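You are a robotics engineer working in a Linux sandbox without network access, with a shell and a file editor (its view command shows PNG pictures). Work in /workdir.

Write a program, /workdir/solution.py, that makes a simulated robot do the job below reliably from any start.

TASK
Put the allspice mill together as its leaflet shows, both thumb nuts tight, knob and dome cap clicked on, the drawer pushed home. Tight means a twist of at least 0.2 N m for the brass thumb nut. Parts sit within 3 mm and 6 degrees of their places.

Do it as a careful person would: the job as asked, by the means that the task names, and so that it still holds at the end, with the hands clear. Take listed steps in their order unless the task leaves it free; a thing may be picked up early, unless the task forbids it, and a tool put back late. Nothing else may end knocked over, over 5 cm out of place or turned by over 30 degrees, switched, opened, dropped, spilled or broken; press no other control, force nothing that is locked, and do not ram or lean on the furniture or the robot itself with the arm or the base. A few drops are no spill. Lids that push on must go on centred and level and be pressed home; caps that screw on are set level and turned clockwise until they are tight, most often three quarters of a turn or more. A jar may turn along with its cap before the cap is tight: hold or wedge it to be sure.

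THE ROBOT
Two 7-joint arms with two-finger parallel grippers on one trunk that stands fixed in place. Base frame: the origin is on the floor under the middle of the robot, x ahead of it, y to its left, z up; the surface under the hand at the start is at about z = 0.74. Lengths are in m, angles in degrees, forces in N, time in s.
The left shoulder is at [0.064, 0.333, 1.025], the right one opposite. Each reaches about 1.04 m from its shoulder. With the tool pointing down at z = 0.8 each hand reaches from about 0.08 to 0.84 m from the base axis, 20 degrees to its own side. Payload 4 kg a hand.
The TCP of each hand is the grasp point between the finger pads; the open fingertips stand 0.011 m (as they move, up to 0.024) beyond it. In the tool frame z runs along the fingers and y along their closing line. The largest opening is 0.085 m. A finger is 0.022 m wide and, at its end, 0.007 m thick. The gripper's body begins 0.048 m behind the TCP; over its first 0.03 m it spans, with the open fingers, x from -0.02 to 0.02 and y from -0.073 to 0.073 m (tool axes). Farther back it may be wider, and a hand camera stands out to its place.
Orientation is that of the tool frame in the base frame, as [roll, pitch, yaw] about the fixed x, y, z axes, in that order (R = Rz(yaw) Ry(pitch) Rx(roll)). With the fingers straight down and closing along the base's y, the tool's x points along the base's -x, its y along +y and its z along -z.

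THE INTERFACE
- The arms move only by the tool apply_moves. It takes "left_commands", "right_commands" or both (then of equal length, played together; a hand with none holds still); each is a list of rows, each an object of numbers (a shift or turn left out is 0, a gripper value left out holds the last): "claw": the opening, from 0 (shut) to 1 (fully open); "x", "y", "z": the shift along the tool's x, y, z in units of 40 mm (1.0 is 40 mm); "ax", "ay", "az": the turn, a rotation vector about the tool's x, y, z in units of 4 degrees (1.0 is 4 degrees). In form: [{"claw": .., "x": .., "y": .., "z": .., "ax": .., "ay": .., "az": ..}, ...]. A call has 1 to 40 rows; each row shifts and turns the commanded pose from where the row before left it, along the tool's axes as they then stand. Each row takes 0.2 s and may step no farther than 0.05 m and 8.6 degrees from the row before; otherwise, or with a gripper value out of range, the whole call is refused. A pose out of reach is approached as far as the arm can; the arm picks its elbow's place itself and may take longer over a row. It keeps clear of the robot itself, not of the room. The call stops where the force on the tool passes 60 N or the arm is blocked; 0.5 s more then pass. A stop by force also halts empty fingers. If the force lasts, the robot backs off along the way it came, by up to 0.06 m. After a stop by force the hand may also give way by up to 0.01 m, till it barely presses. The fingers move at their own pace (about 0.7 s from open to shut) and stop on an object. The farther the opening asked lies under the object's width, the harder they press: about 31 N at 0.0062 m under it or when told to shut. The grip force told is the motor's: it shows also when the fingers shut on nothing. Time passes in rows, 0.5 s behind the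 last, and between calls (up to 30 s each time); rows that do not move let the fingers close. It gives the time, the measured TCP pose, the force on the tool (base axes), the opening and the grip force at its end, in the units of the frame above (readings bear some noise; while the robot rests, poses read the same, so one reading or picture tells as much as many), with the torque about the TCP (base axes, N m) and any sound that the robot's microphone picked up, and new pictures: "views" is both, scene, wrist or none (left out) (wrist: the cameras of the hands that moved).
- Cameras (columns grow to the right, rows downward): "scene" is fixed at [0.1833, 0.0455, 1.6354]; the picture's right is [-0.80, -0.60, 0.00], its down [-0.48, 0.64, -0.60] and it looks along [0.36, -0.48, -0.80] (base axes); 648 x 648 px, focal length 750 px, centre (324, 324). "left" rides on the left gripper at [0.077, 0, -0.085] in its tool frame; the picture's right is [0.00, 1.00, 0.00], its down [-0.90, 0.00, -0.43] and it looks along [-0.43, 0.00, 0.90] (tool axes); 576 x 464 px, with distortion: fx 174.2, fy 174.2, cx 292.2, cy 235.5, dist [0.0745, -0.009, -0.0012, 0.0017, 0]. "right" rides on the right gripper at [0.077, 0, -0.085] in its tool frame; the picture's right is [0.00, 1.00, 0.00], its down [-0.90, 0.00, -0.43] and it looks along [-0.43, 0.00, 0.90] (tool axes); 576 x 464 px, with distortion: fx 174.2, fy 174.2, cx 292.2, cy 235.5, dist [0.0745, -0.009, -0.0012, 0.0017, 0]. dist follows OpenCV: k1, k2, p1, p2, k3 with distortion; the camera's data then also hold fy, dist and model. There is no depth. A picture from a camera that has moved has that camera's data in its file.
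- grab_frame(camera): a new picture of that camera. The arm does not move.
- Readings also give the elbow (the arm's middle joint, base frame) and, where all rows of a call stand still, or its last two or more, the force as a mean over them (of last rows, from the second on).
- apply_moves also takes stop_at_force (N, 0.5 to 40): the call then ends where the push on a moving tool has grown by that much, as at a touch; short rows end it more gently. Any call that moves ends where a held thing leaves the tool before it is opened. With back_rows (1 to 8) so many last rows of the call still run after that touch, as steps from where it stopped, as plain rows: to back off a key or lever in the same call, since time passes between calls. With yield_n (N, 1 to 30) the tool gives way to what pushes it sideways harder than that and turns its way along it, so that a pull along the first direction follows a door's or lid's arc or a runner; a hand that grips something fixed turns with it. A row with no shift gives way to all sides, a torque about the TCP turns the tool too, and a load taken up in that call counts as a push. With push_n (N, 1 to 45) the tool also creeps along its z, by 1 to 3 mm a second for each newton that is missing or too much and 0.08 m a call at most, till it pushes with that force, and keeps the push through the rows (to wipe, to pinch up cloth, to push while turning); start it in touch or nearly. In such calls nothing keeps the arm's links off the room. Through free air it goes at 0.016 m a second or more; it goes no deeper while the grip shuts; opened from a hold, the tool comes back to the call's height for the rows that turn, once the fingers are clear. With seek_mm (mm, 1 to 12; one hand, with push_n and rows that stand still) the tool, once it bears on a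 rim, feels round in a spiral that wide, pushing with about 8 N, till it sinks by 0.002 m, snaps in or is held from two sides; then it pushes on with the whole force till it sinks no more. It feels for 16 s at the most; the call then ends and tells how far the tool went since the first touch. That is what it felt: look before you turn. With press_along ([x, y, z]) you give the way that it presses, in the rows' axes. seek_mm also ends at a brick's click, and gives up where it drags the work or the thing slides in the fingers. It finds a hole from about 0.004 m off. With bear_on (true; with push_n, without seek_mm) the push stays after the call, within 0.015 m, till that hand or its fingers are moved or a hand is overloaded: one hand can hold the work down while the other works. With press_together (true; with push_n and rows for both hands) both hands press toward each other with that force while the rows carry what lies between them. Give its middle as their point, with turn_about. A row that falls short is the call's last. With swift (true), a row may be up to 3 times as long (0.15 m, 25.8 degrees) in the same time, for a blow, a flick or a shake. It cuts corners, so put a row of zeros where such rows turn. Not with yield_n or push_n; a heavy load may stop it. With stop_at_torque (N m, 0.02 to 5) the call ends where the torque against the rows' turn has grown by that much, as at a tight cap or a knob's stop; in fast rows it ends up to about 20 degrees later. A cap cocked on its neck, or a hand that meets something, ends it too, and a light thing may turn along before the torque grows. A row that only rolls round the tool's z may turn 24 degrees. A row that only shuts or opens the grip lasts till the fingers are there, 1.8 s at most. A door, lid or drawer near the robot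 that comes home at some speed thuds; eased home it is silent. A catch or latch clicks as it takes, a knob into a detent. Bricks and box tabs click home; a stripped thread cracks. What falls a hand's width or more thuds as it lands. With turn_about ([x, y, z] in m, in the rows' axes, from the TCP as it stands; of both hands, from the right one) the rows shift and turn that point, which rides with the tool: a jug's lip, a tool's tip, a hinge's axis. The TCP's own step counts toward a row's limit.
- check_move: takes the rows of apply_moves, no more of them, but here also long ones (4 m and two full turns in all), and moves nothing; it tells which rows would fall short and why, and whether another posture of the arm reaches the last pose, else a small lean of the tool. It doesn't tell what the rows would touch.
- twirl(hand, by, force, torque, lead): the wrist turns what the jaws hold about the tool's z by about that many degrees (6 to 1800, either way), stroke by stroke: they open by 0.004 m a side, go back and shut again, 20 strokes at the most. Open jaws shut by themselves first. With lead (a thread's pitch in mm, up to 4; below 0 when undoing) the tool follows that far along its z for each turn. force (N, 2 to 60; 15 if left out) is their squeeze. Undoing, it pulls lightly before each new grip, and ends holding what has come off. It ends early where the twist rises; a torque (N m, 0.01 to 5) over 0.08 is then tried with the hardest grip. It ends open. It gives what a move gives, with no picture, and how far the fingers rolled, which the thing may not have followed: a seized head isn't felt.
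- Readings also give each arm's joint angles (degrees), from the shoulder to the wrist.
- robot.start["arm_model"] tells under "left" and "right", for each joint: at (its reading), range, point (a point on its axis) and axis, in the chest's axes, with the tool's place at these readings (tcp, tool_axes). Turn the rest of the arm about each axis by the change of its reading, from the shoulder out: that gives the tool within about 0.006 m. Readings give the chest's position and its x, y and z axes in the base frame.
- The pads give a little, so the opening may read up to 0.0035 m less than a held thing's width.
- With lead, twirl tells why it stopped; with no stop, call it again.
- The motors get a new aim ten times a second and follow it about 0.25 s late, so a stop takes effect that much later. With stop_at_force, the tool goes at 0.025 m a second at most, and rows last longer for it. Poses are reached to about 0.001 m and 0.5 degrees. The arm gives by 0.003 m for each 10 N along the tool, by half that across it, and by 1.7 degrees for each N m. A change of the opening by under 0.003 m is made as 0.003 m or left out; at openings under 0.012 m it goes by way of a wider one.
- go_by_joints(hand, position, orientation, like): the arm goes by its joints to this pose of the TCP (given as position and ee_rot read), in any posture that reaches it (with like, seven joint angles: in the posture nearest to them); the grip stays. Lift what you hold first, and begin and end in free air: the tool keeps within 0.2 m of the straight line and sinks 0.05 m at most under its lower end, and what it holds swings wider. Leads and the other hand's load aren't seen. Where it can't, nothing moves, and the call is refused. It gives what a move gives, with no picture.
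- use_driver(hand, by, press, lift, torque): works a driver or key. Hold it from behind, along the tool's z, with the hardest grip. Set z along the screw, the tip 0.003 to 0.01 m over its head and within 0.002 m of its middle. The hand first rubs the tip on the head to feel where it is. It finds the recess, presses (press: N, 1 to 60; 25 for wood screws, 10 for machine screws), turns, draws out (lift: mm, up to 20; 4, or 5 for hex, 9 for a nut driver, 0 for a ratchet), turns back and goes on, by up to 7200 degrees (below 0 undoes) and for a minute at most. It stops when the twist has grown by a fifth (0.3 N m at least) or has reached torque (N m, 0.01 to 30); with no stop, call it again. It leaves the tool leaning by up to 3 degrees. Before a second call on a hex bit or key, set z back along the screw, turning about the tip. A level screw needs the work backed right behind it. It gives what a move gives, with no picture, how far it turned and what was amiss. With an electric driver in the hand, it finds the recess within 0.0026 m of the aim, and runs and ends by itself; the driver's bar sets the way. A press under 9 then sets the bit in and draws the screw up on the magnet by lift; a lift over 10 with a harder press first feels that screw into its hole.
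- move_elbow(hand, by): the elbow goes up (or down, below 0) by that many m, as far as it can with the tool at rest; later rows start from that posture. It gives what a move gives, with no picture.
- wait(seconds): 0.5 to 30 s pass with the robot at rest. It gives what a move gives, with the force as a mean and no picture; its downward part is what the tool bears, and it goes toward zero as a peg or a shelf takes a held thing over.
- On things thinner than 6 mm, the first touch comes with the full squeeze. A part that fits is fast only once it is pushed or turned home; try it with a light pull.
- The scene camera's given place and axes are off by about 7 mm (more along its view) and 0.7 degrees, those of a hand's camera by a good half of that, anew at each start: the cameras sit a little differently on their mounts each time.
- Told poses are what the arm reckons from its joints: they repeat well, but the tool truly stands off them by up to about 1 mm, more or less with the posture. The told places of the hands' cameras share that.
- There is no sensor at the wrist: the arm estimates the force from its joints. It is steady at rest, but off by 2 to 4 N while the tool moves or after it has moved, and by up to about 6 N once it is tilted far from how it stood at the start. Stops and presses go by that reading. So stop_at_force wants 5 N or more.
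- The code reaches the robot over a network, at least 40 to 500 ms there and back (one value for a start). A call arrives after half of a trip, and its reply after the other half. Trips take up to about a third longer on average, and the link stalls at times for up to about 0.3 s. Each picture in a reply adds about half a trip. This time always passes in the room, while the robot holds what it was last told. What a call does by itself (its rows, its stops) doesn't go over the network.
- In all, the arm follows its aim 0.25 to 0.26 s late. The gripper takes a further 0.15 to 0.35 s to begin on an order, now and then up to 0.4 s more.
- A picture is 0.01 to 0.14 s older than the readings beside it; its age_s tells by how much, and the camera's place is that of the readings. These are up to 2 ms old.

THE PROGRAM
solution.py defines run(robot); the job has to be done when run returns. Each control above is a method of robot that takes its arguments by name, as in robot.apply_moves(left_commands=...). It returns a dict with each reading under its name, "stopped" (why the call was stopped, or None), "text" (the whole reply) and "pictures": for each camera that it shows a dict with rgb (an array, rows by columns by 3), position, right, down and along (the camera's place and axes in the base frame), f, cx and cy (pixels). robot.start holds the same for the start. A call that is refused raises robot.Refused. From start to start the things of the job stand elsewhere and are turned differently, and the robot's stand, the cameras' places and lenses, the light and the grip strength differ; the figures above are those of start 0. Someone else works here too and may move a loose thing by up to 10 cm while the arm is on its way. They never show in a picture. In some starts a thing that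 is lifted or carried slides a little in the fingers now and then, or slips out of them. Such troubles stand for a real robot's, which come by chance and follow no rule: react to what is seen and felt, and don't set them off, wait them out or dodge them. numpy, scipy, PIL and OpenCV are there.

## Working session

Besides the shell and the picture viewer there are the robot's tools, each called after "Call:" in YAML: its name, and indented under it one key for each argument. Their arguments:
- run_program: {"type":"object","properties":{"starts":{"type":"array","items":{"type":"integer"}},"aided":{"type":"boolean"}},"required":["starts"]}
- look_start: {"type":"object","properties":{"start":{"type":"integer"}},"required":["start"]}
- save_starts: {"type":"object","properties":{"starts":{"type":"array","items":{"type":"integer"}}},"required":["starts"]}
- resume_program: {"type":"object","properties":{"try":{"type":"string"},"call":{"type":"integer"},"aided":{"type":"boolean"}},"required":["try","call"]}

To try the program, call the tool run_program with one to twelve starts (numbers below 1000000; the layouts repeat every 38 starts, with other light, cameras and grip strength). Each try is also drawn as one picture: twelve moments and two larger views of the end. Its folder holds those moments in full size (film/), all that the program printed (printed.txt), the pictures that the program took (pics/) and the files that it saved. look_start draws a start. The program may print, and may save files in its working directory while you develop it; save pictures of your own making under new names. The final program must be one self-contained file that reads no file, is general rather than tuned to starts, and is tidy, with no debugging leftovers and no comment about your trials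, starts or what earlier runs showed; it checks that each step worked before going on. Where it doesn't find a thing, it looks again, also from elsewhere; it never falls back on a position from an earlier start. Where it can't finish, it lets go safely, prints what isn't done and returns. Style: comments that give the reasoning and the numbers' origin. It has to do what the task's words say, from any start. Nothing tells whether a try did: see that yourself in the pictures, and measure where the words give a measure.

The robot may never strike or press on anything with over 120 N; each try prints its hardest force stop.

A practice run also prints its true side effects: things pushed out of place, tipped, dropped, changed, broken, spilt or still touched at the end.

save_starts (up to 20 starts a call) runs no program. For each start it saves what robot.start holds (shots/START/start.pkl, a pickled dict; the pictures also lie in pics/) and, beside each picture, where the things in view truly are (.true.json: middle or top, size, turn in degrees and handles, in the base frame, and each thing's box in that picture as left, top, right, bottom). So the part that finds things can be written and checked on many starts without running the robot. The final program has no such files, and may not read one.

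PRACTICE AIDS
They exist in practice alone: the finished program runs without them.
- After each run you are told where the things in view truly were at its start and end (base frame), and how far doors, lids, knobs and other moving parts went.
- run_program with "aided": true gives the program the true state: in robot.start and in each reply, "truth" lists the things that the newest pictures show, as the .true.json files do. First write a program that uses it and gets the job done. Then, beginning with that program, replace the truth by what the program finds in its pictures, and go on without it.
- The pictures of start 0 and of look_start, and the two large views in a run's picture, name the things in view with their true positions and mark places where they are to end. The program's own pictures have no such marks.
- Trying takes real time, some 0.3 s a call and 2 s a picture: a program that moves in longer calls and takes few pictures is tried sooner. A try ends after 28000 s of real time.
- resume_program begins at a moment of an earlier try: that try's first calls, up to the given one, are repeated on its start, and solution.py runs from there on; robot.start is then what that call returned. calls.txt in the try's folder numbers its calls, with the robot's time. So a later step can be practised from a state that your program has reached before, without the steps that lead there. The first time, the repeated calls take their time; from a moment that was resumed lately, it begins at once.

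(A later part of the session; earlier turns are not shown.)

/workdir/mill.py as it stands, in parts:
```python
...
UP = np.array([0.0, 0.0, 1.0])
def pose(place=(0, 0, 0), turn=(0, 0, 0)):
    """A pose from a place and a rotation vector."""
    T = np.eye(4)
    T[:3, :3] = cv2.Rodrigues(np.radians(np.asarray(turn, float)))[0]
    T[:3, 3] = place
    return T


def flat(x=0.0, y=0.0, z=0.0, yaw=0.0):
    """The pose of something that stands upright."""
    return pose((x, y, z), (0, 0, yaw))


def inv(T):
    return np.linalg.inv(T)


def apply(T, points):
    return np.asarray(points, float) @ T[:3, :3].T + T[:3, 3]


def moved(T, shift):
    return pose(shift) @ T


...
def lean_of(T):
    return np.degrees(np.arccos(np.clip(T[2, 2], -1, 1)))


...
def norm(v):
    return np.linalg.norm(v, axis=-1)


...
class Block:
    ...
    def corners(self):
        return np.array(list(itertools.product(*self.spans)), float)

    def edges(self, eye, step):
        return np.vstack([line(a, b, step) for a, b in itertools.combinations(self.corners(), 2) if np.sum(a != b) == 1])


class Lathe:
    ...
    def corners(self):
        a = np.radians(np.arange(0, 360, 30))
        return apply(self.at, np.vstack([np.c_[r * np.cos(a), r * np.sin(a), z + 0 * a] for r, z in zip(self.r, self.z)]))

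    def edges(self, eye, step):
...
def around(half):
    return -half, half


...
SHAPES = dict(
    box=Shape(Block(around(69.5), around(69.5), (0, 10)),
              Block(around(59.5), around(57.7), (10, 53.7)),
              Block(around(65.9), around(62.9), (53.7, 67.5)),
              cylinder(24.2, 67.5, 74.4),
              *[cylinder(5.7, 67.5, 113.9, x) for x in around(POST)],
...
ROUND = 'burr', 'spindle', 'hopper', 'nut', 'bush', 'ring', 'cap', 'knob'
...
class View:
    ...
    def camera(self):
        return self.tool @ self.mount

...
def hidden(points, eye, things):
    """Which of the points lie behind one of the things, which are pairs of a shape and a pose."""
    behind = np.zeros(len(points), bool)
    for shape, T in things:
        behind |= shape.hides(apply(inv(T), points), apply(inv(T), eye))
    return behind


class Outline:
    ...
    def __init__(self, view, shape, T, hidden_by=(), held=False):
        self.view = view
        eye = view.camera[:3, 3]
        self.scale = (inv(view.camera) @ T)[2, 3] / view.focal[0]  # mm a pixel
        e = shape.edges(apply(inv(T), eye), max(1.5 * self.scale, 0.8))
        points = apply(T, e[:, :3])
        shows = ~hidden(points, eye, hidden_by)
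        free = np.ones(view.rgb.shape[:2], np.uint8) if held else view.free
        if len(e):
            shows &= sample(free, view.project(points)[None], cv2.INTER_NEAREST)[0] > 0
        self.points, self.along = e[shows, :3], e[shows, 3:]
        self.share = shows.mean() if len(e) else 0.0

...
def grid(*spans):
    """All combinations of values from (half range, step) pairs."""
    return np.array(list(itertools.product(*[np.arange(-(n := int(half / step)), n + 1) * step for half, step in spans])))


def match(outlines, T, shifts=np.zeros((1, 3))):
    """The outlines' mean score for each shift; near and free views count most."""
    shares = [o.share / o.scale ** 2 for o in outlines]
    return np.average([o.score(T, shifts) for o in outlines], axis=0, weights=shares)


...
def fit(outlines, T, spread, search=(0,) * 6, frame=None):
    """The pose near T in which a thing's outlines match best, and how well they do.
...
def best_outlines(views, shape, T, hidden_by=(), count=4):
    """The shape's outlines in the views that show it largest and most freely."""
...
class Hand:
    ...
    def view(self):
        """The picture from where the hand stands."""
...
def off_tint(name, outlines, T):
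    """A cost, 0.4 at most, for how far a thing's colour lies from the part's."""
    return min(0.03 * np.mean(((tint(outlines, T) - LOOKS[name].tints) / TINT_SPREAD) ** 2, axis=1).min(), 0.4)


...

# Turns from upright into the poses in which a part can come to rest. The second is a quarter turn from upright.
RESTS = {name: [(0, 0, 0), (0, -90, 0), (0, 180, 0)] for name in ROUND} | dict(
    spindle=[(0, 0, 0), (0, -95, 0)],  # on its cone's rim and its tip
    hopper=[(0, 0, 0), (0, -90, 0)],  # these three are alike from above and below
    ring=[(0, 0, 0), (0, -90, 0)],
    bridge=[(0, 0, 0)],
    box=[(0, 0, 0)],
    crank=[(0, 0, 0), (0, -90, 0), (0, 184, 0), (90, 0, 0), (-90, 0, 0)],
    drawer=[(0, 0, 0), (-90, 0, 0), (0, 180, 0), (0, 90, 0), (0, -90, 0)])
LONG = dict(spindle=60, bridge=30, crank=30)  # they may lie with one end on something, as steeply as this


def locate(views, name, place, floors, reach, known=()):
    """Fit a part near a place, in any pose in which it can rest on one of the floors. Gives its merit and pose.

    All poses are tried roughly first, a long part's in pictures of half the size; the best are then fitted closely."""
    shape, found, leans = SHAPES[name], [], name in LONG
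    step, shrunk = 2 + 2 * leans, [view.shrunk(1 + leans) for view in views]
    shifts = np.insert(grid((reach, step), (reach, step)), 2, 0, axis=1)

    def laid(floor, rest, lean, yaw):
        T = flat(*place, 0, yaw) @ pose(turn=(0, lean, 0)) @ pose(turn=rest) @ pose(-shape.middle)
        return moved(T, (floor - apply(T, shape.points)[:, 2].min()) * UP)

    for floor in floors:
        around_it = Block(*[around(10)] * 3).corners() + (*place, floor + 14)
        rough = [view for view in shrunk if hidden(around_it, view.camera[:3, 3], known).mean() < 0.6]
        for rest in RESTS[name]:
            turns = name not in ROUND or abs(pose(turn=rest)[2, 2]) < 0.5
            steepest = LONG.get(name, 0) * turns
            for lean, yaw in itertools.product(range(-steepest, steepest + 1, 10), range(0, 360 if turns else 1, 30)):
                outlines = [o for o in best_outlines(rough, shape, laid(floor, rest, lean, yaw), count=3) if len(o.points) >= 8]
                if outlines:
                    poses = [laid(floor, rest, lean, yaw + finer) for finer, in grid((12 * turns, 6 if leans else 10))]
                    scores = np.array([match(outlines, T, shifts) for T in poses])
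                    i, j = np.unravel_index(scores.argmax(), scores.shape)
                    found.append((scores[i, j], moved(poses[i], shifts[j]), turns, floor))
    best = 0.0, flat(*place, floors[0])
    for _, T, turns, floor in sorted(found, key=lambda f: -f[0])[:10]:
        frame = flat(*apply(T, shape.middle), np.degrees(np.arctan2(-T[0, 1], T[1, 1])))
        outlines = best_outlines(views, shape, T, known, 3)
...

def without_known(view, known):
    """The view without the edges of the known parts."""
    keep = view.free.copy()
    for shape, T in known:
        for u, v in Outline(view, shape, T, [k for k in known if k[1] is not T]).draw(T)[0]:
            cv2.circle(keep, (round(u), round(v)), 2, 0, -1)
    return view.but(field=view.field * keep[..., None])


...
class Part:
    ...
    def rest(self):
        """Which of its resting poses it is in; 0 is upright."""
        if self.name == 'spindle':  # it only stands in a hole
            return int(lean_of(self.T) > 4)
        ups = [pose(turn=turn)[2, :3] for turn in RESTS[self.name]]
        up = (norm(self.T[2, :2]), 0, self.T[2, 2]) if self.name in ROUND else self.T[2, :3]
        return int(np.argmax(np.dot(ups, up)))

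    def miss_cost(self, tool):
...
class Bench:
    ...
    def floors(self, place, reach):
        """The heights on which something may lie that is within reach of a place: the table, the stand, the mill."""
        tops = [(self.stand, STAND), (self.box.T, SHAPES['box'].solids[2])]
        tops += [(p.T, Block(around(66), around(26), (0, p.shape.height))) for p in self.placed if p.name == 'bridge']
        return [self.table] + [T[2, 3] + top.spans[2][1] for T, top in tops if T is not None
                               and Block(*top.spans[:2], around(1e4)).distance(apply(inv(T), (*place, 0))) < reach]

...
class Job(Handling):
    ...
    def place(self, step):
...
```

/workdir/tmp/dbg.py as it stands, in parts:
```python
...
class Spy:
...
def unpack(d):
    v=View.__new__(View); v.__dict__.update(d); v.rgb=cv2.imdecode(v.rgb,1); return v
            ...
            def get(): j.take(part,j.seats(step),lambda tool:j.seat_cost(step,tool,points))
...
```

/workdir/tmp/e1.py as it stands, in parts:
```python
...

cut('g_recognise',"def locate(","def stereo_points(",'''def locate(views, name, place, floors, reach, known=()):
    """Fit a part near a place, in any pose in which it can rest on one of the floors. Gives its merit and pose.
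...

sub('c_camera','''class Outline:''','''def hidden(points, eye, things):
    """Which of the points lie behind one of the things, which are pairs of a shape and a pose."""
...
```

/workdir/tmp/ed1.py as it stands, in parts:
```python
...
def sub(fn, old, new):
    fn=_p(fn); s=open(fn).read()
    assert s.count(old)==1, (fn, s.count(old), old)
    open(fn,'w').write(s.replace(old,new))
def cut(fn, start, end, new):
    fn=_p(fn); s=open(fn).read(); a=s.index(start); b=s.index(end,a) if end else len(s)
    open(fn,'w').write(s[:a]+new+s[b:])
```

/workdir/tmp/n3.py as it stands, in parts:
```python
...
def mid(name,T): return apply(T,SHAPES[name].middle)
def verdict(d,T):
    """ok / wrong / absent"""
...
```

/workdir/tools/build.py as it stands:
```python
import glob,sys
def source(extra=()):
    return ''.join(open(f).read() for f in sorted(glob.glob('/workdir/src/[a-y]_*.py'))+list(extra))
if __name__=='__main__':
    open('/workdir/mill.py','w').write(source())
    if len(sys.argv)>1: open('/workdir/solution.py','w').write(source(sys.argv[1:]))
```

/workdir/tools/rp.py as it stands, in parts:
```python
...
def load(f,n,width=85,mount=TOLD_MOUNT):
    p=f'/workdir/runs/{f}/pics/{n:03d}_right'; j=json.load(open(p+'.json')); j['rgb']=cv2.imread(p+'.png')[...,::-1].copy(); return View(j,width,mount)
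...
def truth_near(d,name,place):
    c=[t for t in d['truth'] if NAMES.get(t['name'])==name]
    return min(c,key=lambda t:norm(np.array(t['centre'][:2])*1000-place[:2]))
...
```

```bash
cd /workdir; cat src/k_job.py src/z_run.py
```

```text
# ---------------------------------------------------------------------------
# The job
# ---------------------------------------------------------------------------

# The leaflet's steps. place: of the part's foot in the box's frame; period: the turn after which it fits again;
# rims: how far before its place it has to pass a rim, a pin or a stud; slack: how near it must get by a gentle push;
# on: the part that shows where it has to go; way: in which it goes in; sight: how far before the first rim the hand
# stops to look, so that the camera sees past the held part.
Step = collections.namedtuple('Step', 'name place period rims slack on way sight', defaults=(1.5, None, (0, 0, -1), 25))
STEPS = (
    Step('burr', (0, 0, 68), 180, (7,)),
    Step('spindle', (0, 0, 57), 15, (31, 11)),
    Step('hopper', (0, 0, 68), 15, (107, 7), 3),
    Step('bridge', (0, 0, 114), 180, (61, 19), 2),
    Step('nut', (POST, 0, 128), 15, (5,), 3),
    Step('nut', (-POST, 0, 128), 15, (5,), 3),
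    Step('bush', (0, 0, 114), 15, (61, 8), 2, 'bridge'),
    Step('ring', (0, 0, 134), 15, (41,), 2, 'bush'),
    Step('crank', (0, 0, 149.7), 360, (25,), 2, 'ring'),
    Step('knob', (PIN, 0, 154.5), 15, (14,), 5, 'crank'),  # before the cap, which pressing the knob would lever off
    Step('cap', (0, 0, 164), 15, (11,), 5, 'crank'),
    Step('drawer', (0, -78, 12.7), 360, (45, 34), 5, None, (0, 1, 0), 3),  # as far as the fingers can take it
)
PLACES = {step.name: np.array(step.place) for step in STEPS}
THREAD = 6  # a nut drops onto its stud this far above the bridge; the pitch is 1 mm, so it takes as many turns
TIGHT = 0.4  # N m: the 0.2 asked for, the 0.1 by which the arm's sense of torque wavers, and a margin
SAG = 5  # degrees by which the crank hangs on its square until the cap holds it level
SQUARE = Grip(5.8, 94)  # on the spindle's square, just above the ring
DRAWER_HOME = flat(0, -31, 12)
DRAWER_KNOB = flat(0, -43.3, 22)  # the middle of its ball, of 9 mm radius, in the drawer's frame


def box_room(poses, points):
    """How near the box's square base comes to the points in any of these poses."""
    return min(np.abs(apply(inv(T), points)[:, :2]).max(axis=1).min(initial=np.inf) for T in poses) - 70


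def dragged(B, handle, shift):
    """The box's poses as it is dragged by a point on its x axis. It trails, its friction acting 66 mm from its middle."""
    way, steps = [B], int(norm(shift) / 10) + 1
    for _ in range(steps):
        turn = np.degrees(shift / steps @ way[-1][:2, 1] * handle / (handle ** 2 + 66 ** 2))
        way.append(moved(way[-1] @ flat(handle, yaw=turn) @ flat(-handle), (*shift / steps, 0)))
    return way


class Job(Handling):
    def __init__(self, robot):
        super().__init__(Hand(robot))
        self.mill_rims = np.vstack([Part('box', flat()).points] + [Part(s.name, flat(*s.place)).points for s in STEPS[:-1]])

    def seats(self, step):
        return [self.box.T @ flat(*step.place, yaw) for yaw in range(0, 360, step.period)]

    def seat_cost(self, step, tool, points, B=None):
        """The cost of setting a part into its place with the tool at this pose."""
        B, width = self.box.T if B is None else B, GRIPS[step.name].width + GAP
        start = moved(tool, -(step.rims[0] + step.sight) * B[:3, :3] @ step.way)
        if step.name == 'drawer':
            return sum(self.hand.strain(T, 40) + crowding(T, width, points) for T in (start, tool))
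        return max(self.hand.strain(start), self.hand.strain(tool)) + crowding(tool, width, points)

    # --- The box's place

    def workable(self, B, margin=0):
        """Whether the upright hand reaches all over a box that stands at B, with room in front for the drawer."""
        tops = [(0, 0, 245), (POST, 0, 215), (-POST, 0, 215), (PIN, 0, 215)]  # the tool's highest working places
        if min(self.hand.spare(tool_pose(place, 0)) for place in apply(B, tops)) < margin:
            return False
        x, y, _ = apply(inv(B), self.clutter).T
        if np.any((np.abs(x) < 42 + margin) & (-185 - margin < y) & (y < -70)):
            return False
        step, points = STEPS[-1], np.vstack([self.clutter, apply(B, self.mill_rims)])
        tools = (B @ flat(*step.place) @ grip_pose(GRIPS['drawer'], yaw, tilt) for tilt in (0, -20, -30) for yaw in (90, 270))
        return any(self.seat_cost(step, tool, points, B) < 2 - margin / 10 for tool in tools)

    def box_way(self, handle):
        """The easiest drag that brings the box to a workable place, and the loose parts that are in its way."""
        B, room = self.box.T, 15 if handle else 5  # dragged by a post, it turns by a less sure amount
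        light = [p for p in self.loose if p.T[2, 3] < self.table + 2]
        fixed, best = self.obstacles(self.box, *light), (np.inf, [], [])
        fixed = fixed[norm(fixed[:, :2] - B[:2, 3]) < 400]
        for shift in sorted(grid((250, 10), (250, 10)), key=norm):
            if norm(shift) > best[0]:
                break
            way = dragged(B, handle, shift)
            if box_room(way, fixed) > min(room, box_room([B], fixed) - 3) and self.workable(way[-1], 10):
                crowd = [p for p in light if box_room(way, p.points) < room or box_room(way[-1:], p.points) < room + 7]
                best = min(best, (norm(shift) + 40 * len(crowd), way, crowd), key=lambda b: b[0])
        return best[1:]

    def set_aside(self, part, way=()):
        """Move a loose part to an open place, off the way that the box is to go."""
        square = np.insert(grid((80, 16), (80, 16)), 2, 0, axis=1)
        T = flat(*self.open_places(part, [apply(B, square) for B in way])[0], self.table, yaw_of(part.T))
        self.take(part, [T], self.hand.strain)
        part.home = T
        self.put_back()

    def shift_box(self):
        """Drag the box to where it can be worked on: by its collar, or by a post if the collar is out of reach."""
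        hand, box = self.hand, self.box
        for _ in range(3):
            if self.workable(box.T):
                return
            handle, box.grip = 0, GRIPS['box']
            if hand.spare(tool_pose(apply(box.T, (0, 0, 90 + HOVER)), 0)) < 0:
                handle = min(around(POST), key=lambda x: norm(apply(box.T, (x, 0, 0)) - hand.shoulder))
                box.grip = Grip(11.5, 90, at=(handle, 0))
            way, crowd = self.box_way(handle)
            if not way:
                return
            for part in crowd:
                self.set_aside(part, way)
            shift = apply(way[-1], (handle, 0, 0)) - apply(way[0], (handle, 0, 0))
            self.take(box, [moved(way[0], shift)], lambda tool: hand.strain(tool, HOVER) + crowding(tool, 60, self.clutter))
            self.held, gripped = None, hand.T
            if apart(box.T, way[0]) < 5:
                hand.go(moved(gripped, shift), 5, stop_at_force=30)  # it slides at about 11 N
                box.T = dragged(box.T, handle, (hand.T - gripped)[:2, 3])[-1]
            self.let_go(box.grip.width)
            views = self.look_round(box.T[:3, 3], 185, (10,))
            box.T, merit = fit_upright(best_outlines(views, box.shape, box.T), box.T, 25, 20)
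            if merit < LOOKS['box'].least:
                raise Astray("the box isn't where it was dragged to")

    # --- Looking at the mill

    def fitted(self, name):
        """The part of this name that was set in last."""
        return next(p for p in reversed(self.placed) if p.name == name)

    def outlines(self, part, views):
        """A part's outlines on the mill, less what the other parts hide."""
        others = [(p.shape, p.T) for p in (self.box, *self.placed) if p is not part]
        return [Outline(view, part.shape, part.T, others + ([(self.held.shape, view.tool @ self.hold)] if self.held else []))
                for view in views]

    def measure_box(self, view):
        """Measure the box anew from the posture in which the arm is about to work, so that the arm's errors cancel."""
        B, merit = fit_upright(self.outlines(self.box, [view]), self.box.T, 5, 2)
        if merit > 0.45:
            self.shift_mill(B)
        return merit

    def measure_part(self, part, views):
        """Measure a part on the mill, as all have some play. One picture can't tell a height from a shift; several can."""
        depth = 4 * (len(views) > 1)
        if part.name == 'crank':
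            T, merit = fit(self.outlines(part, views), part.T, (1, 1, 0.3, 0.3, 0.3 + depth, 4), (2, 2, 0, 0, depth, 8))
        else:
            T, merit = fit(self.outlines(part, views), part.T, (3, 3, depth, 0, 0, 0), (2, 2, 2 * depth, 0, 0, 0))
        if merit > 0.3:
            part.T = T
        return merit

    def check(self, part):
        """See that a part is on the mill where it belongs; if in doubt, from three more sides."""
        view = self.hand.view()
        self.measure_box(view)
        if part.name == 'nut':  # a nut may shift the bridge, which the bush has to meet
            self.measure_part(self.fitted('bridge'), [view])
        place = part.T
        if self.measure_part(part, [view]) < 0.3 or apart(place, part.T) > 3:
            part.T = place
            if self.measure_part(part, self.look_round(place[:3, 3], part.shape.height + 75, (20,))) < 0.2:
                self.miss(part)

    def miss(self, part):
        self.placed.remove(part)
        self.loose.append(part)
        part.lost = True
        raise Trouble(f"the {part.name} didn't stay in its place")

    def seat_offset(self, step):
        """How far the pin or hole that a part has to meet stands off its place."""
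        if step.on is None:
            return np.zeros(3)
        part = self.fitted(step.on)
        point = (PIN, 0, 14) if step.name == 'knob' else (0, 0, 7)
        return (apply(part.T, point) - apply(self.box.T, PLACES[step.on] + point)) * (1, 1, step.name == 'knob')

    # --- Setting a part in

    def aim(self, step):
        """Bring the held part before its place, and measure both there. Gives the place."""
        hand, points = self.hand, self.obstacles(self.held)
        for _ in range(3):
            tools = [T @ inv(self.hold) for T in self.seats(step)]
            index = np.argmin([self.seat_cost(step, T, points) + abs(hand.yaw_at(T) - hand.yaw) / 900 for T in tools])
            before = moved(tools[index], -(step.rims[0] + step.sight) * self.box.T[:3, :3] @ step.way)
            sides = []
            if step.name == 'knob':  # its pin's place depends on the crank's sag
                axis, side = flat(*(before @ self.hold)[:3, 3]), np.sign(hand.middle_yaw(before) - hand.yaw_at(before))
                sides = [self.look_from(axis @ flat(yaw=side * turn) @ inv(axis) @ before) for turn in (110, 55)]
            self.travel(before)
            view = hand.view()
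            self.measure_hold(view)
            if self.measure_box(view) < 0.25 and step.name != 'drawer':
                raise Astray("the box isn't where it was")
            if step.on == 'crank':
                self.measure_part(self.fitted('crank'), [*sides, view])
                self.measure_part(self.fitted('crank'), [view])
            seat = moved(self.seats(step)[index], self.seat_offset(step))
            change = inv(tools[index]) @ seat @ inv(self.hold)
            if norm(change[:3, 3]) < 15 and norm(turn_of(change)) < 5:
                break
        return seat

    def set_in(self, step):
        hand = self.hand
        for seek in (3, 4, 5):
            seat, way = self.aim(step), self.box.T[:3, :3] @ step.way
            if step.name == 'knob':  # the crank yields by 1 mm a newton, so a miss shows as a push rather than a stop
                idle = hand.force[2]
                inside = self.sink(seat, step.rims, step.slack, 0) and hand.force[2] - idle < 8
            else:
                inside = self.sink(seat, step.rims, step.slack, seek, way) or self.turn_in(step, seat)
            if inside:
                return seat
            hand.go(moved(hand.T, -((hand.T @ self.hold - seat)[:3, 3] @ way + step.rims[0] + 3) * way), 10)
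        raise Trouble(f"the {step.name} doesn't go into its place")

    def turn_in(self, step, seat):
        """Turn a keyed part to and fro under a light push, so that it drops into its slots or onto its square."""
        hand, sweep = self.hand, dict(burr=12, crank=24).get(step.name)
        if not sweep or (hand.T @ self.hold - seat)[2, 3] > 16:
            return False
        for turn in (*[sweep / 4] * 4, *[-sweep / 4] * 8):
            axis = flat(*(hand.T @ self.hold)[:3, 3])
            poses = [axis @ flat(yaw=turn * k / 4) @ inv(axis) @ hand.T for k in (1, 2, 3, 4)]
            hand.follow(poses, push_n=5, press_along=(-hand.T[2, :3]).tolist())
            self.check_hold()
            if (hand.T @ self.hold - seat)[2, 3] < 4:
                break
        height = (hand.T @ self.hold - seat)[2, 3]
        hand.follow(between(hand.T, moved(seat @ inv(self.hold), (height + (height > 4)) * UP), turn_step=3))
        return height < 4 and self.sink(seat, (0,), step.slack)

    def snap(self, part, forces):
        """Push the knob or the cap down its pin until it clicks."""
        hand = self.hand
        for force in forces:
            if not part.clicked:
                hand.heard = ''
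                hand.go(moved(hand.T, -10 * UP), 1.5, stop_at_force=force)
                part.clicked = 'snap' in hand.heard

    def make_room(self, part):
        """If a part has twice not been gripped, take away a loose neighbour that leaves no room for a finger."""
        gaps = [(part.shape.distance(apply(inv(part.T), other.points)).min(), i) for i, other in enumerate(self.loose)
                if other is not part and not other.lost and other.name != 'spindle']
        if len(part.misses) > 1 and not part.lost and gaps and min(gaps)[0] < 25:
            part.misses = []
            self.set_aside(self.loose[min(gaps)[1]])

    def place(self, step):
        hand = self.hand
        if self.lacks(step.name) and not any(p.name == step.name and p.lost for p in self.loose):
            self.loose.append(Part(step.name, flat()))
            self.loose[-1].lost = True
        part = min((p for p in self.loose if p.name == step.name), key=lambda p: (not p.lost, apart(p.T, self.seats(step)[0])))
        self.make_room(part)
        points = self.obstacles(part)
        self.take(part, self.seats(step), lambda tool: self.seat_cost(step, tool, points))
        hand.heard = ''
        part.T = self.set_in(step)
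        self.loose.remove(part)
        self.placed.append(part)
        self.held, part.clicked = None, 'snap' in hand.heard
        if step.name == 'bridge':  # the crank's weight will lean the spindle to +x, so use up the play the other way
            hand.go(moved(part.T @ inv(self.hold), -1.2 * self.box.T[:3, 0]))
        if step.name in ('knob', 'cap'):
            self.snap(part, (15, 22))
            # Pressing has shoved the crank and the spindle aside: draw them back.
            off = (part.T - hand.T @ self.hold)[:3, 3]
            hand.go(moved(hand.T, (*off[:2], 3 if step.name == 'knob' else 1)), 1.5, stop_at_force=15)
        self.let_go(part.width, 50 if step.name == 'drawer' else max(step.rims[0], 40))
        if step.name == 'crank':
            part.T = part.T @ pose(turn=(0, SAG, 0))
        if step.name != 'drawer' and not part.clicked:
            self.check(part)

    # --- Making the parts fast

    def upright_tool(self, T, grip, turns, width):
        """Go to just above a grip on a thing that stands at T on the mill, at the best of these turns, and take a picture."""
        hand, points = self.hand, self.clutter
        tool = min((T @ grip_pose(grip, turn, 0) for turn in turns),
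                   key=lambda P: hand.strain(P, 40) + crowding(P, width, points) + abs(hand.yaw_at(P) - hand.yaw) / 300)
        on_box = inv(self.box.T) @ tool
        self.travel(moved(tool, 40 * UP), width)
        view = hand.view()
        if self.measure_box(view) < 0.25:
            raise Astray("the box isn't where it was")
        return self.box.T @ on_box, view

    def reach_down(self, tool):
        if not self.lower(tool) and (self.hand.T - tool)[2, 3] > 2:
            self.rise(40)
            raise Trouble('the fingers met something on the mill')

    def screw_down(self, step):
        """Turn a nut in strokes of 270 degrees, until the twist has ended three strokes in a row.

        A weak grip slips round the nut before the twist ends a stroke, at about 0.012 N m for each newton of it;
        so the strokes also end one and a half turns after the thread's six."""
        hand, nut = self.hand, self.placed[-1]
        seat, opening = flat(*step.place) @ flat(z=-THREAD), nut.width + 8
        tool, _ = self.upright_tool(self.box.T @ seat, nut.grip, range(0, 360, 15), opening)
        self.reach_down(tool)
        middle, stops = hand.middle_yaw(tool), 0
        while stops < 3 and nut.turned < 360 * (THREAD + 1.5):
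            if hand.yaw < middle - 60:
                hand.roll(middle + 135)
            hand.go(tool_pose(tool[:3, 3], hand.yaw))
            hand.grip(nut.width - 10)
            start, gripped = hand.yaw, abs(hand.width - nut.width) < 3
            if gripped:
                hand.roll(middle - 135, stop_at_torque=TIGHT)
                nut.turned += start - hand.yaw
                stops = stops + 1 if hand.stopped else 0
            hand.grip(opening)
            if not gripped:
                break
        self.rise(40, look=True)
        views = [hand.view()]
        views.append(self.look_from(tool_pose(hand.T[:3, 3], hand.yaw + 100 * np.sign(middle - hand.yaw))))
        self.measure_box(views[-1])
        nut.T = self.box.T @ seat
        merit, gap = self.measure_part(nut, views), (inv(self.box.T @ seat) @ nut.T)[2, 3]
        self.measure_part(self.fitted('bridge'), views[-1:])
        if merit < 0.2 or gap > 2:
            nut.turned = 360 * (THREAD - gap - 1)
            raise Trouble("a thumb nut isn't down on the bridge")

    def square_spindle(self, step):
        """Turn the spindle's square to the box's axes, for the crank.

        It is too small and too shiny to be seen, but the pads can feel it: flat between them it is 5.8 mm wide,
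        across its corners 8.2 mm. They also draw it flat from a little askew."""
        hand, opening = self.hand, 18
        T = moved(self.box.T @ flat(*PLACES['spindle']), self.seat_offset(step))
        tool, _ = self.upright_tool(T, SQUARE, range(0, 360, 90), opening)
        self.reach_down(tool)
        square = hand.yaw_at(tool)
        side = np.sign(hand.middle_yaw(tool) - square)
        for turn in (0, 30, 60, 15, 45, 75):
            hand.roll(square + side * turn)
            hand.grip(0)
            if flat_on := hand.width < SQUARE.width + 0.9:
                hand.roll(square)
            hand.grip(opening)
            if flat_on:
                break
        self.rise(40)
        if not flat_on:
            raise Trouble("the spindle's square couldn't be felt")

    def press_on(self):
        """If the knob or the cap slid in the grip before it clicked, press on its top with the shut fingertips."""
        part = self.placed[-1]
        if not part.clicked:
            tool, _ = self.upright_tool(part.T, Grip(0, part.shape.height + 8), range(0, 360, 15), 0)
            self.lower(moved(tool, -8 * UP))
            self.snap(part, (15, 22, 30))
            self.rise(50)
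        if not part.clicked:
            raise Trouble(f"the {part.name} doesn't click on")

    def point_crank(self):
        """See that the crank points along the box's x; the fingers swing it there by shutting on its knob."""
        hand, crank, knob, beyond = self.hand, self.fitted('crank'), self.fitted('knob'), 0.0
        crank.T = flat(*crank.T[:3, 3], yaw_of(crank.T))
        for tried in range(4):
            knob.T = crank.T @ flat(PIN, 0, 4.8)
            tool, view = self.upright_tool(self.box.T @ flat(*PLACES['knob']), knob.grip, (0, 180), knob.width + 30)
            self.measure_part(crank, [view])
            off = apply(inv(self.box.T) @ crank.T, (PIN, 0, 0))[1]
            if abs(off) < 1.5 + tried / 3:
                return
            beyond -= off * (tried > 0)  # it springs back by its play
            self.reach_down(moved(tool, np.clip(beyond, -8, 8) * self.box.T[:3, 1]))
            hand.grip(knob.width - 2)
            self.let_go(knob.width + 10, 40)
        raise Trouble("the crank doesn't stay pointing to the right")

    def push_home(self):
        """Push the drawer's knob with the side of the shut fingers, until the drawer goes no farther."""
        hand, drawer, inward = self.hand, self.placed[-1], self.box.T[:3, 1]
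        points, knob = self.obstacles(drawer), self.box.T @ DRAWER_HOME @ DRAWER_KNOB
        # The fingers are 22 mm wide, and meet the ball 9 mm above their tips.
        tools = [knob @ tool_pose((0, 0, 0), yaw, tilt) @ pose((-side * 20, 0, 9 - fingertip(0)))
                 for tilt in GRIPS['drawer'].tilts for yaw, side in ((90, -1), (270, 1))]
        tool = min(tools, key=lambda T: abs(tool_angles(T)[1]) / 20 + abs(hand.yaw_at(T) - hand.yaw) / 180
                   + sum(hand.strain(P, 45) + crowding(P, 0, points) for P in (T, moved(T, -58 * inward))))
        behind, on_box = moved(tool, -58 * inward), inv(self.box.T) @ tool
        self.travel(moved(behind, 45 * UP), 0, look=False)
        if self.lower(behind):
            self.lower(moved(tool, -3 * inward), 8, inward)  # the box itself slides at 11 N
            hand.go(moved(tool, 8 * inward), 1.5, stop_at_force=8)
        pushed = hand.T
        hand.go(moved(hand.T, -25 * inward))
        self.rise(70, look=True)
        self.measure_box(hand.view())
        short = (self.box.T @ on_box - pushed)[:3, 3] @ inward
        drawer.T = moved(self.box.T @ DRAWER_HOME, -short * inward)
        if short < -5:  # the fingers met nothing
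            self.miss(drawer)
        if short > 2.5:
            raise Trouble("the drawer isn't home")

    # --- The order of things

    def attempt(self, action, *arguments):
        """Try something several times, each time with an empty hand, and after a new survey if things have gone astray."""
        astray = False
        for tried in range(10):
            try:
                if self.held:
                    self.put_back()
                if (astray or tried == 6) and action != self.survey:
                    self.survey()
                return action(*arguments)
            except Trouble as trouble:
                astray = isinstance(trouble, Astray)
                if tried == 9:
                    raise

    def prepare(self):
        """Take the left hand out of the way, find the parts, and make room to work."""
        left = read_pose(self.hand.robot.start, 'left')
        self.hand.robot.apply_moves(left_commands=rows_through(left, between(left, tool_pose((350, 300, 1120), 0))))
        self.attempt(self.survey)
        if any(map(self.lacks, LOOKS)):
            self.attempt(self.survey)
        self.attempt(self.shift_box)

    def do_step(self, number):
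        step = STEPS[number]
        if len(self.placed) == number:
            if step.name == 'crank':
                self.square_spindle(step)
            self.place(step)
        if step.name == 'nut':
            self.screw_down(step)
        if step.name in ('knob', 'cap'):
            self.press_on()
        if step.name == 'cap':
            self.point_crank()
        if step.name == 'drawer':
            self.push_home()

    def assemble(self):
        for number in range(len(self.placed), len(STEPS)):
            self.attempt(self.do_step, number)

    def withdraw(self):
        """Set down what is still held, and take the hand up and away from the mill."""
        hand = self.hand
        if self.held:
            try:
                self.put_back()
            except Trouble:
                pass
        if self.held:  # as low as it goes, right where it is
            hand.go(moved(hand.T, (self.table - hand.T[2, 3]) * UP), 4, stop_at_force=6)
            self.let_go(self.held.width)
        place = (450, hand.shoulder[1], self.table + ALOFT)
        self.travel(tool_pose(place, np.clip(hand.yaw, 90, 270)), OPEN, look=False)


def run(robot):
    job = Job(robot)
    try:
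        job.prepare()
        job.assemble()
        print('The mill is put together.')
    except Exception as trouble:  # whatever it is, what is held has to be set down
        left = ', '.join(step.name for step in STEPS[len(job.placed):]) or 'none'
        print(f'The mill is not finished: {trouble}. Parts that are not set in: {left}.')
    try:
        job.withdraw()
    except Trouble as trouble:
        print(f"The hand couldn't be taken away: {trouble}.")
```

```bash
cd /workdir; cp -r src tmp/src_ctx9_a; export OMP_NUM_THREADS=1 OPENBLAS_NUM_THREADS=1; cat tmp/ed1.py; sed -n 1,200p src/f_hand.py
```

```text
def _p(fn): return fn if '/' in fn else f'/workdir/src/{fn}.py'
def sub(fn, old, new):
    fn=_p(fn); s=open(fn).read()
    assert s.count(old)==1, (fn, s.count(old), old)
    open(fn,'w').write(s.replace(old,new))
def cut(fn, start, end, new):
    fn=_p(fn); s=open(fn).read(); a=s.index(start); b=s.index(end,a) if end else len(s)
    open(fn,'w').write(s[:a]+new+s[b:])


# ---------------------------------------------------------------------------
# The arm
# ---------------------------------------------------------------------------

FINGERS_DOWN = pose(turn=(0, 180, 0))


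def tool_pose(place, yaw, tilt=0.0):
    """Fingers down. At yaw 0 the camera is on the robot's side; a tilt above 0 lowers the camera."""
    return pose(place) @ flat(yaw=yaw) @ pose(turn=(0, -tilt, 0)) @ FINGERS_DOWN


def tool_angles(T):
    """Yaw and tilt of a tool pose."""
    return np.degrees(np.arctan2(-T[0, 1], T[1, 1])), np.degrees(np.arctan2(-T[2, 0], -T[2, 2]))


def between(A, B, step=45.0, turn_step=8.0):
    """Poses along the straight way from A to B; the default steps are just under a row's limits."""
    shift, turn = B[:3, 3] - A[:3, 3], turn_of(inv(A) @ B)
    n = max(int(np.ceil(max(norm(shift) / step, norm(turn) / turn_step))), 1)
    return [moved(A, shift * k / n) @ pose(turn=turn * k / n) for k in range(1, n + 1)]


def read_pose(reply, side):
    T = pose(np.asarray(reply[side + '_position']) * 1000)
    T[:3, :3] = Rotation.from_euler('xyz', reply[side + '_ee_rot'], degrees=True).as_matrix()
    return T


def rows_through(start, poses):
    steps = [inv(A) @ B for A, B in zip([start, *poses], poses)]
    return [dict(zip(('x', 'y', 'z', 'ax', 'ay', 'az'), np.r_[s[:3, 3] / 40, turn_of(s) / 4].round(5).tolist())) for s in steps]


class Trouble(Exception):
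    """A step didn't work, but may when it is tried again."""


class Astray(Trouble):
    """Things aren't where they were thought to be, so the bench has to be surveyed anew."""


class Hand:
    """The right hand."""

    def __init__(self, robot):
        self.robot = robot
        self.mount, self.biases, self.heard = TOLD_MOUNT, [], ''
        joints = robot.start['arm_model']['right']
        shoulder, elbow, wrist = np.array(joints['point'])[1::2] * 1000
        self.shoulder = np.array(robot.start['chest position']) * 1000 + shoulder @ np.array(robot.start['chest axes'])
        self.length = norm(np.array(joints['tcp']) * 1000 - wrist)
        self.upper_arm, self.forearm = norm(elbow - shoulder), norm(wrist - elbow)
        self.reach = self.upper_arm + self.forearm - 15  # a little short of a straight elbow
        self.note(robot.start)
        self.aim = self.T

    def note(self, reply):
        self.reply = reply
        self.T = read_pose(reply, 'right')
        yaw, self.tilt = tool_angles(self.T)
        self.joints = reply['right_joint angles']
        wound = self.middle_yaw(self.T) + self.joints[6]
        self.yaw = wound + wrap(yaw - wound)  # counted along with the last joint, so beyond a full turn
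        self.width, self.force = reply['right_width'] * 1000, np.array(reply['right_ft_force'])
        text = reply.get('text', '')
        self.stopped = reply.get('stopped') or ('out of reach' if 'out of reach' in text else None)
        self.heard += ''.join(row for row in text.splitlines() if row.startswith('heard'))

    def send(self, rows, width=None, look=False, **options):
        """Run the rows; tells whether the arm got to the end of them."""
        if width is not None:
            rows[0]['claw'] = float(np.clip(width / OPEN, 0, 1))
        for i in range(0, len(rows), 40):
            if look and i + 40 >= len(rows):
                options['views'] = 'wrist'
            try:
                self.note(self.robot.apply_moves(right_commands=rows[i:i + 40], **options))
            except self.robot.Refused as refusal:
                raise Trouble(f'a move was refused ({refusal})') from refusal
            if self.stopped or 'push_n' in options:
                self.aim = self.T
            if self.stopped:
                return False
        return True

    def follow(self, poses, width=None, **options):
        """Go through the poses, counted from the measured pose so that errors don't add up.

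        Friction leaves the arm up to 1 mm behind its aim. Making up for all of that would overshoot, so half is left."""
        start = moved(self.T, np.clip((self.aim - self.T)[:3, 3], -1, 1) / 2)
        self.aim = poses[-1]
        return self.send(rows_through(start, poses), width, **options)

    def go(self, T, step=45.0, **options):
        return self.follow(between(self.T, T, step), **options)

    def stay(self, rows, **options):
        """Rows that stand still, for the pushing and feeling that the arm does by itself."""
        return self.send([dict(z=0.0) for _ in range(rows)], **options)

    def grip(self, width):
        return self.stay(1, width=width)

    def roll(self, yaw, **options):
        """Turn the upright tool about its own axis to this yaw; such rows may turn by 24 degrees."""
        count = int(abs(yaw - self.yaw) / 23) + 1
        return self.send([dict(az=float(self.yaw - yaw) / count / 4) for _ in range(count)], **options)

    @property
    def flipped(self):
        """Whether the shoulder or the wrist has passed its straight position, after which other joints soon end."""
        return self.joints[1] < -10 or self.joints[5] < 0 and abs(self.joints[4]) > 90 and abs(self.tilt) < 30

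    def unwind(self, height):
        """Go by the joints to the usual posture, with the elbow up. The hand swings wide, so it first rises."""
        for _ in range(3):
            if self.through([moved(self.T, (height - self.T[2, 3]) * UP)]):
                break
            self.roll(self.yaw - np.clip(self.joints[6], -45, 45))
        place = (np.array([480, self.shoulder[1], height]) / 1000).tolist()
        try:
            self.note(self.robot.go_by_joints(hand='right', position=place, orientation=[180, 0, 0], like=[0, 17, 0, 85, 0, 78, 0]))
        except self.robot.Refused as refusal:
            raise Trouble(f"the arm's posture can't be changed ({refusal})") from refusal
        self.aim = self.T

    def view(self):
        """The picture from where the hand stands."""
        pictures = self.reply.get('pictures') or {}
        picture = pictures['right'] if 'right' in pictures else self.robot.grab_frame(camera='right')['pictures']['right']
        view = View(picture, self.width, self.mount)
        # The camera's told place is the steadier reading, but lies a constant way off the arm's own.
        self.biases.append(self.T[:3, 3] - view.tool[:3, 3])
        view.tool = moved(view.tool, np.median(self.biases, axis=0))
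        return view

    def middle_yaw(self, T):
        """The yaw at which the last joint is in the middle of its range, with the hand at T."""
        return 180 + np.degrees(np.arctan2(*(T[:3, 3] - self.shoulder)[1::-1]))

    def yaw_at(self, T):
        """The yaw of T, counted so that it lies within the last joint's range."""
        return self.middle_yaw(T) + wrap(tool_angles(T)[0] - self.middle_yaw(T))

    def strain(self, T, rise=0.0):
        """A cost for how near the joints come to their ends at T and on the way up from it; under 1 is comfortable."""
        spare = min(self.spare(T), self.spare(moved(T, rise * UP)))
        twist = abs(self.yaw_at(T) - self.middle_yaw(T))  # the joint ends at 175
        bend = self.wrist_bend(T)  # this one at 117
        return (max(1 - spare / 25, 0) ** 2 + max(-spare, 0) * 5
                + max((twist - 120) / 38, 0) ** 4 + max((bend - 95) / 15, 0) ** 4)

    def wrist(self, T):
        """The wrist's place from the shoulder, with the tool at T."""
        return T[:3, 3] - self.length * T[:3, 2] - self.shoulder

    def wrist_bend(self, T):
        """The angle between the forearm and the tool, with the elbow up."""
        x, y, z = self.wrist(T)
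        far = norm((x, y, z))
        dip = np.arccos(np.clip((far ** 2 + self.forearm ** 2 - self.upper_arm ** 2) / (2 * far * self.forearm), -1, 1))
        slope, bearing = np.arcsin(z / far) - dip, np.arctan2(y, x)
        forearm = np.array([np.cos(slope) * np.cos(bearing), np.cos(slope) * np.sin(bearing), np.sin(slope)])
        return np.degrees(np.arccos(np.clip(forearm @ T[:3, 2], -1, 1)))

    def spare(self, T):
        """How much farther the arm could stretch at this pose, or fold, whichever is less."""
        far = norm(self.wrist(T))
        return min(self.reach - far, far - 270)  # the elbow's stop keeps the wrist about 245 mm from the shoulder

    def within_reach(self, T):
        """T, drawn level toward the shoulder or away from it as far as the arm needs."""
        wrist = self.wrist(T)
        level = norm(wrist[:2])
        wanted = np.clip(level, *np.sqrt(np.maximum(np.array([270, self.reach]) ** 2 - wrist[2] ** 2, 0)))
        return moved(T, (*wrist[:2] * (wanted / level - 1), 0))

    def way_to(self, goal, pace):
        """Poses from here to the goal, which turn the way that keeps the last joint in its range."""
        start = np.r_[self.T[:3, 3], self.yaw, self.tilt]
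        change = np.r_[goal[:3, 3], self.yaw_at(goal), tool_angles(goal)[1]] - start
        count = int(max(norm(change[:2]) / pace, norm(change[3:]) / 7.5)) + 1
        return [tool_pose(x[:3], *x[3:]) for x in np.linspace(start, start + change, count + 1)]

    def through(self, corners, pace=45.0, **options):
        """Go straight from corner to corner. A corner that is given twice makes a pause, so that it isn't cut."""
        corners = [self.T, *map(self.within_reach, corners)]
        return self.follow([T for A, B in zip(corners, corners[1:]) for T in between(A, B, pace + 3, 8.4)], **options)
```

```bash
cd /workdir; export OMP_NUM_THREADS=1 OPENBLAS_NUM_THREADS=1; cat > tmp/e9a.py <<'E'
exec(open('tmp/ed1.py').read())
cut('g_recognise',"# Turns from upright into","def without_known",'''# Turns from upright into the poses in which a part can come to rest. The second is a quarter turn from upright.
RESTS = {name: [(0, 0, 0), (0, -90, 0), (0, 180, 0)] for name in ROUND} | dict(
    burr=[(0, 0, 0), (90, 0, 0), (0, 180, 0)],  # with its lugs to the sides
    spindle=[(0, 0, 0), (0, -95, 0)],  # on its cone's rim and its tip
    hopper=[(0, 0, 0), (0, -90, 0)],  # these three are alike from above and below
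    ring=[(0, 0, 0), (0, -90, 0)],
    bridge=[(0, 0, 0)],
    box=[(0, 0, 0)],
    crank=[(0, 0, 0), (0, -90, 0), (0, 184, 0), (90, 0, 0), (-90, 0, 0)],
    drawer=[(0, 0, 90), (-90, 0, 0), (0, 180, 0), (0, 90, 0), (0, -90, 0)])
LONG = dict(spindle=60, bridge=30, crank=30, drawer=30)  # they may lie with one end on something, as steeply as this


def rough_poses(views, name, place, floor, rest, reach):
    """A part's poses in one rest near a place, one for each coarse turn and lean, with their rough scores and headings."""
    shape, leans = SHAPES[name], name in LONG
    shifts = np.insert(grid(*[(reach, 2 + 2 * leans)] * 2), 2, 0, axis=1)
    turns = name not in ROUND or abs(pose(turn=rest)[2, 2]) < 0.5
    steepest = LONG.get(name, 0) * turns

    def laid(lean, yaw):
        T = flat(*place, 0, yaw) @ pose(turn=(0, lean, 0)) @ pose(turn=rest) @ pose(-shape.middle)
        return moved(T, (floor - apply(T, shape.points)[:, 2].min()) * UP)

    for lean, yaw in itertools.product(range(-steepest, steepest + 1, 10), range(0, 360 if turns else 1, 30)):
        outlines = [o for o in best_outlines(views, shape, laid(lean, yaw), count=3) if len(o.points) >= 8]
        if outlines:
            yaws = yaw + grid((12 * turns, 6 if leans else 10))[:, 0]
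            scores = np.array([match(outlines, laid(lean, finer), shifts) for finer in yaws])
            i, j = np.unravel_index(scores.argmax(), scores.shape)
            yield scores[i, j], moved(laid(lean, yaws[i]), shifts[j]), yaws[i], turns, floor


def locate(views, name, place, floors, reach, known=()):
    """Fit a part near a place, in any pose in which it can rest on one of the floors. Gives its merit and pose.

    All poses are tried roughly first, a long part's in pictures of half the size; the best are then fitted closely."""
    shape, leans, tries, others = SHAPES[name], name in LONG, [], []
    shrunk = [view.shrunk(1 + leans) for view in views]
    for floor, rest in itertools.product(floors, RESTS[name]):
        around_it = Block(*[around(10)] * 3).corners() + (*place, floor + 14)
        open_views = [view for view in shrunk if hidden(around_it, view.camera[:3, 3], known).mean() < 0.6]
        found = sorted(rough_poses(open_views, name, place, floor, rest, reach), key=lambda f: -f[0])
        tries, others = tries + found[:1], others + found[1:]
    best = 0.0, 0.0, flat(*place, floors[0])
    for _, T, yaw, turns, floor in tries + sorted(others, key=lambda f: -f[0])[:8]:
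        outlines = best_outlines(views, shape, T, known, 3)
        spread = (3, 3, 0.5 + 3 * leans, 3 * leans * turns, (2 + 4 * leans) * turns, 10 * turns)
        search = (2, 2, 2 * leans, 0, 4 * leans * turns, 4 * turns)
        T, merit = fit(outlines, T, spread, search, flat(*apply(T, shape.middle), yaw))
        if merit:
            off = off_tint(name, outlines, T) if floor < floors[0] + 30 else 0.1  # tints hold against the pale wood only
            sunk = max(floors[0] - 1.5 - apply(T, shape.points)[:, 2].min(), 0)  # into the table, which cannot be
            merit = merit * (1 - off) - sunk / 20
            # A match counts for more the more edges it explains: an upturned nut also has all that an upright one has.
            weight = np.sqrt(np.mean([len(o.points) * o.spacing for o in outlines]))
            best = max(best, ((merit - 0.1) * weight, merit, T), key=lambda b: b[0])
    return best[1:]


''')
sub('c_camera',"        e = shape.edges(apply(inv(T), eye), max(1.5 * self.scale, 0.8))\n","        self.spacing = max(1.5 * self.scale, 0.8)\n        e = shape.edges(apply(inv(T), eye), self.spacing)\n")
sub('h_grips','''        ups = [pose(turn=turn)[2, :3] for turn in RESTS[self.name]]
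        up = (norm(self.T[2, :2]), 0, self.T[2, 2]) if self.name in ROUND else self.T[2, :3]
        return int(np.argmax(np.dot(ups, up)))
''','''        if self.name in ROUND:
            return round(lean_of(self.T) / 90)
        return int(np.argmax([pose(turn=turn)[2, :3] @ self.T[2, :3] for turn in RESTS[self.name]]))
''')
E
python3 tmp/e9a.py; python3 tools/build.py
cat > tmp/n5.py <<'E'
__name__='x'; exec(open('tmp/n3.py').read())
import time
RR=pickle.load(open('tmp/exam0.pkl','rb'))+pickle.load(open('tmp/exam1.pkl','rb'))
part,names=int(sys.argv[1]),sys.argv[2:]; k=0
for i,d in enumerate(RR):
    name=d['name']
    if name not in names or verdict(d,None)=='stale': continue
    k+=1
    if k%2!=part: continue
    shape=SHAPES[name]; vs=[unpack(v) for v in d['view']]
    own=d.get('own') or [False]*len(d['parts']); place=apply(d['guess'],shape.middle)
    known=[(SHAPES[n],T) for (n,T,pl,h),o in zip(d['parts'],own) if not o and not (n==name and norm(apply(T,shape.middle)[:2]-place[:2])<25)]
    b=Bench(None); b.table=d['table']; b.stand=d['stand']; b.box=Part('box',d['parts'][0][1]); b.placed=[Part(n,T) for n,T,pl,h in d['parts'] if pl]
    long=name in LONG; t0=time.process_time()
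    me,T=locate([without_known(v,known) for v in vs],name,place[:2],b.floors(place[:2],10+50*long),16+8*long,known)
    t=truth_near(d,name,place)
    print(i,name,verdict(d,T),f"m {me:.2f} lean {lean_of(T):.0f}/{t['tilt']} err {norm(mid(name,T)-np.array(t['centre'])*1000):.1f} cpu {time.process_time()-t0:.0f}",flush=True)
E
(timeout 560 python3 tmp/n5.py 0 burr drawer & timeout 560 python3 tmp/n5.py 1 burr drawer; wait) 2>&1 | sort -k2,2 -k1,1n | paste - - 
```

```text
31 burr ok m 0.63 lean 0/0 err 1.6 cpu 1	38 burr ok m 0.62 lean 0/0 err 0.8 cpu 1
39 burr ok m 0.55 lean 0/0 err 1.0 cpu 1	79 burr ok m 0.61 lean 0/0 err 0.7 cpu 1
124 burr ok m 0.41 lean 90/90 err 0.9 cpu 1	128 burr ok m 0.38 lean 90/90 err 0.4 cpu 1
129 burr ok m 0.50 lean 180/180 err 0.7 cpu 1	141 burr ok m 0.39 lean 90/90 err 1.1 cpu 1
142 burr ok m 0.52 lean 180/180 err 1.5 cpu 1	159 burr ok m 0.38 lean 90/90 err 0.8 cpu 1
160 burr ok m 0.44 lean 180/180 err 0.4 cpu 1	166 burr ok m 0.33 lean 90/90 err 0.6 cpu 1
167 burr ok m 0.45 lean 180/179 err 2.4 cpu 1	184 burr ok m 0.37 lean 90/90 err 0.5 cpu 1
188 burr ok m 0.39 lean 90/90 err 0.3 cpu 1	201 burr ok m 0.42 lean 90/90 err 0.9 cpu 1
202 burr ok m 0.48 lean 180/180 err 1.2 cpu 1	213 burr ok m 0.37 lean 90/90 err 0.7 cpu 1
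231 burr ok m 0.40 lean 90/90 err 0.9 cpu 1	242 burr ok m 0.38 lean 90/90 err 0.5 cpu 1
30 drawer ok m 0.65 lean 0/0 err 1.0 cpu 20	56 drawer ok m 0.64 lean 0/0 err 1.6 cpu 20
73 drawer ok m 0.64 lean 13/14 err 0.8 cpu 20	74 drawer ok m 0.64 lean 14/14 err 0.3 cpu 20
75 drawer ok m 0.65 lean 90/90 err 0.8 cpu 19	76 drawer ok m 0.68 lean 90/90 err 0.9 cpu 19
77 drawer ok m 0.71 lean 0/0 err 1.2 cpu 20	93 drawer ok m 0.64 lean 0/0 err 1.5 cpu 20
116 drawer ok m 0.66 lean 0/0 err 0.5 cpu 20	136 drawer ok m 0.68 lean 0/0 err 0.6 cpu 21
137 drawer ok m 0.73 lean 1/0 err 0.9 cpu 20	152 drawer ok m 0.69 lean 25/25 err 0.2 cpu 39
165 drawer ok m 0.66 lean 0/0 err 0.6 cpu 21	183 drawer ok m 0.65 lean 0/0 err 0.8 cpu 21
187 drawer ok m 0.69 lean 0/0 err 0.8 cpu 40	199 drawer ok m 0.73 lean 0/0 err 1.1 cpu 21
233 drawer ok m 0.71 lean 0/0 err 1.5 cpu 20	245 drawer ok m 0.68 lean 0/0 err 0.9 cpu 21
```

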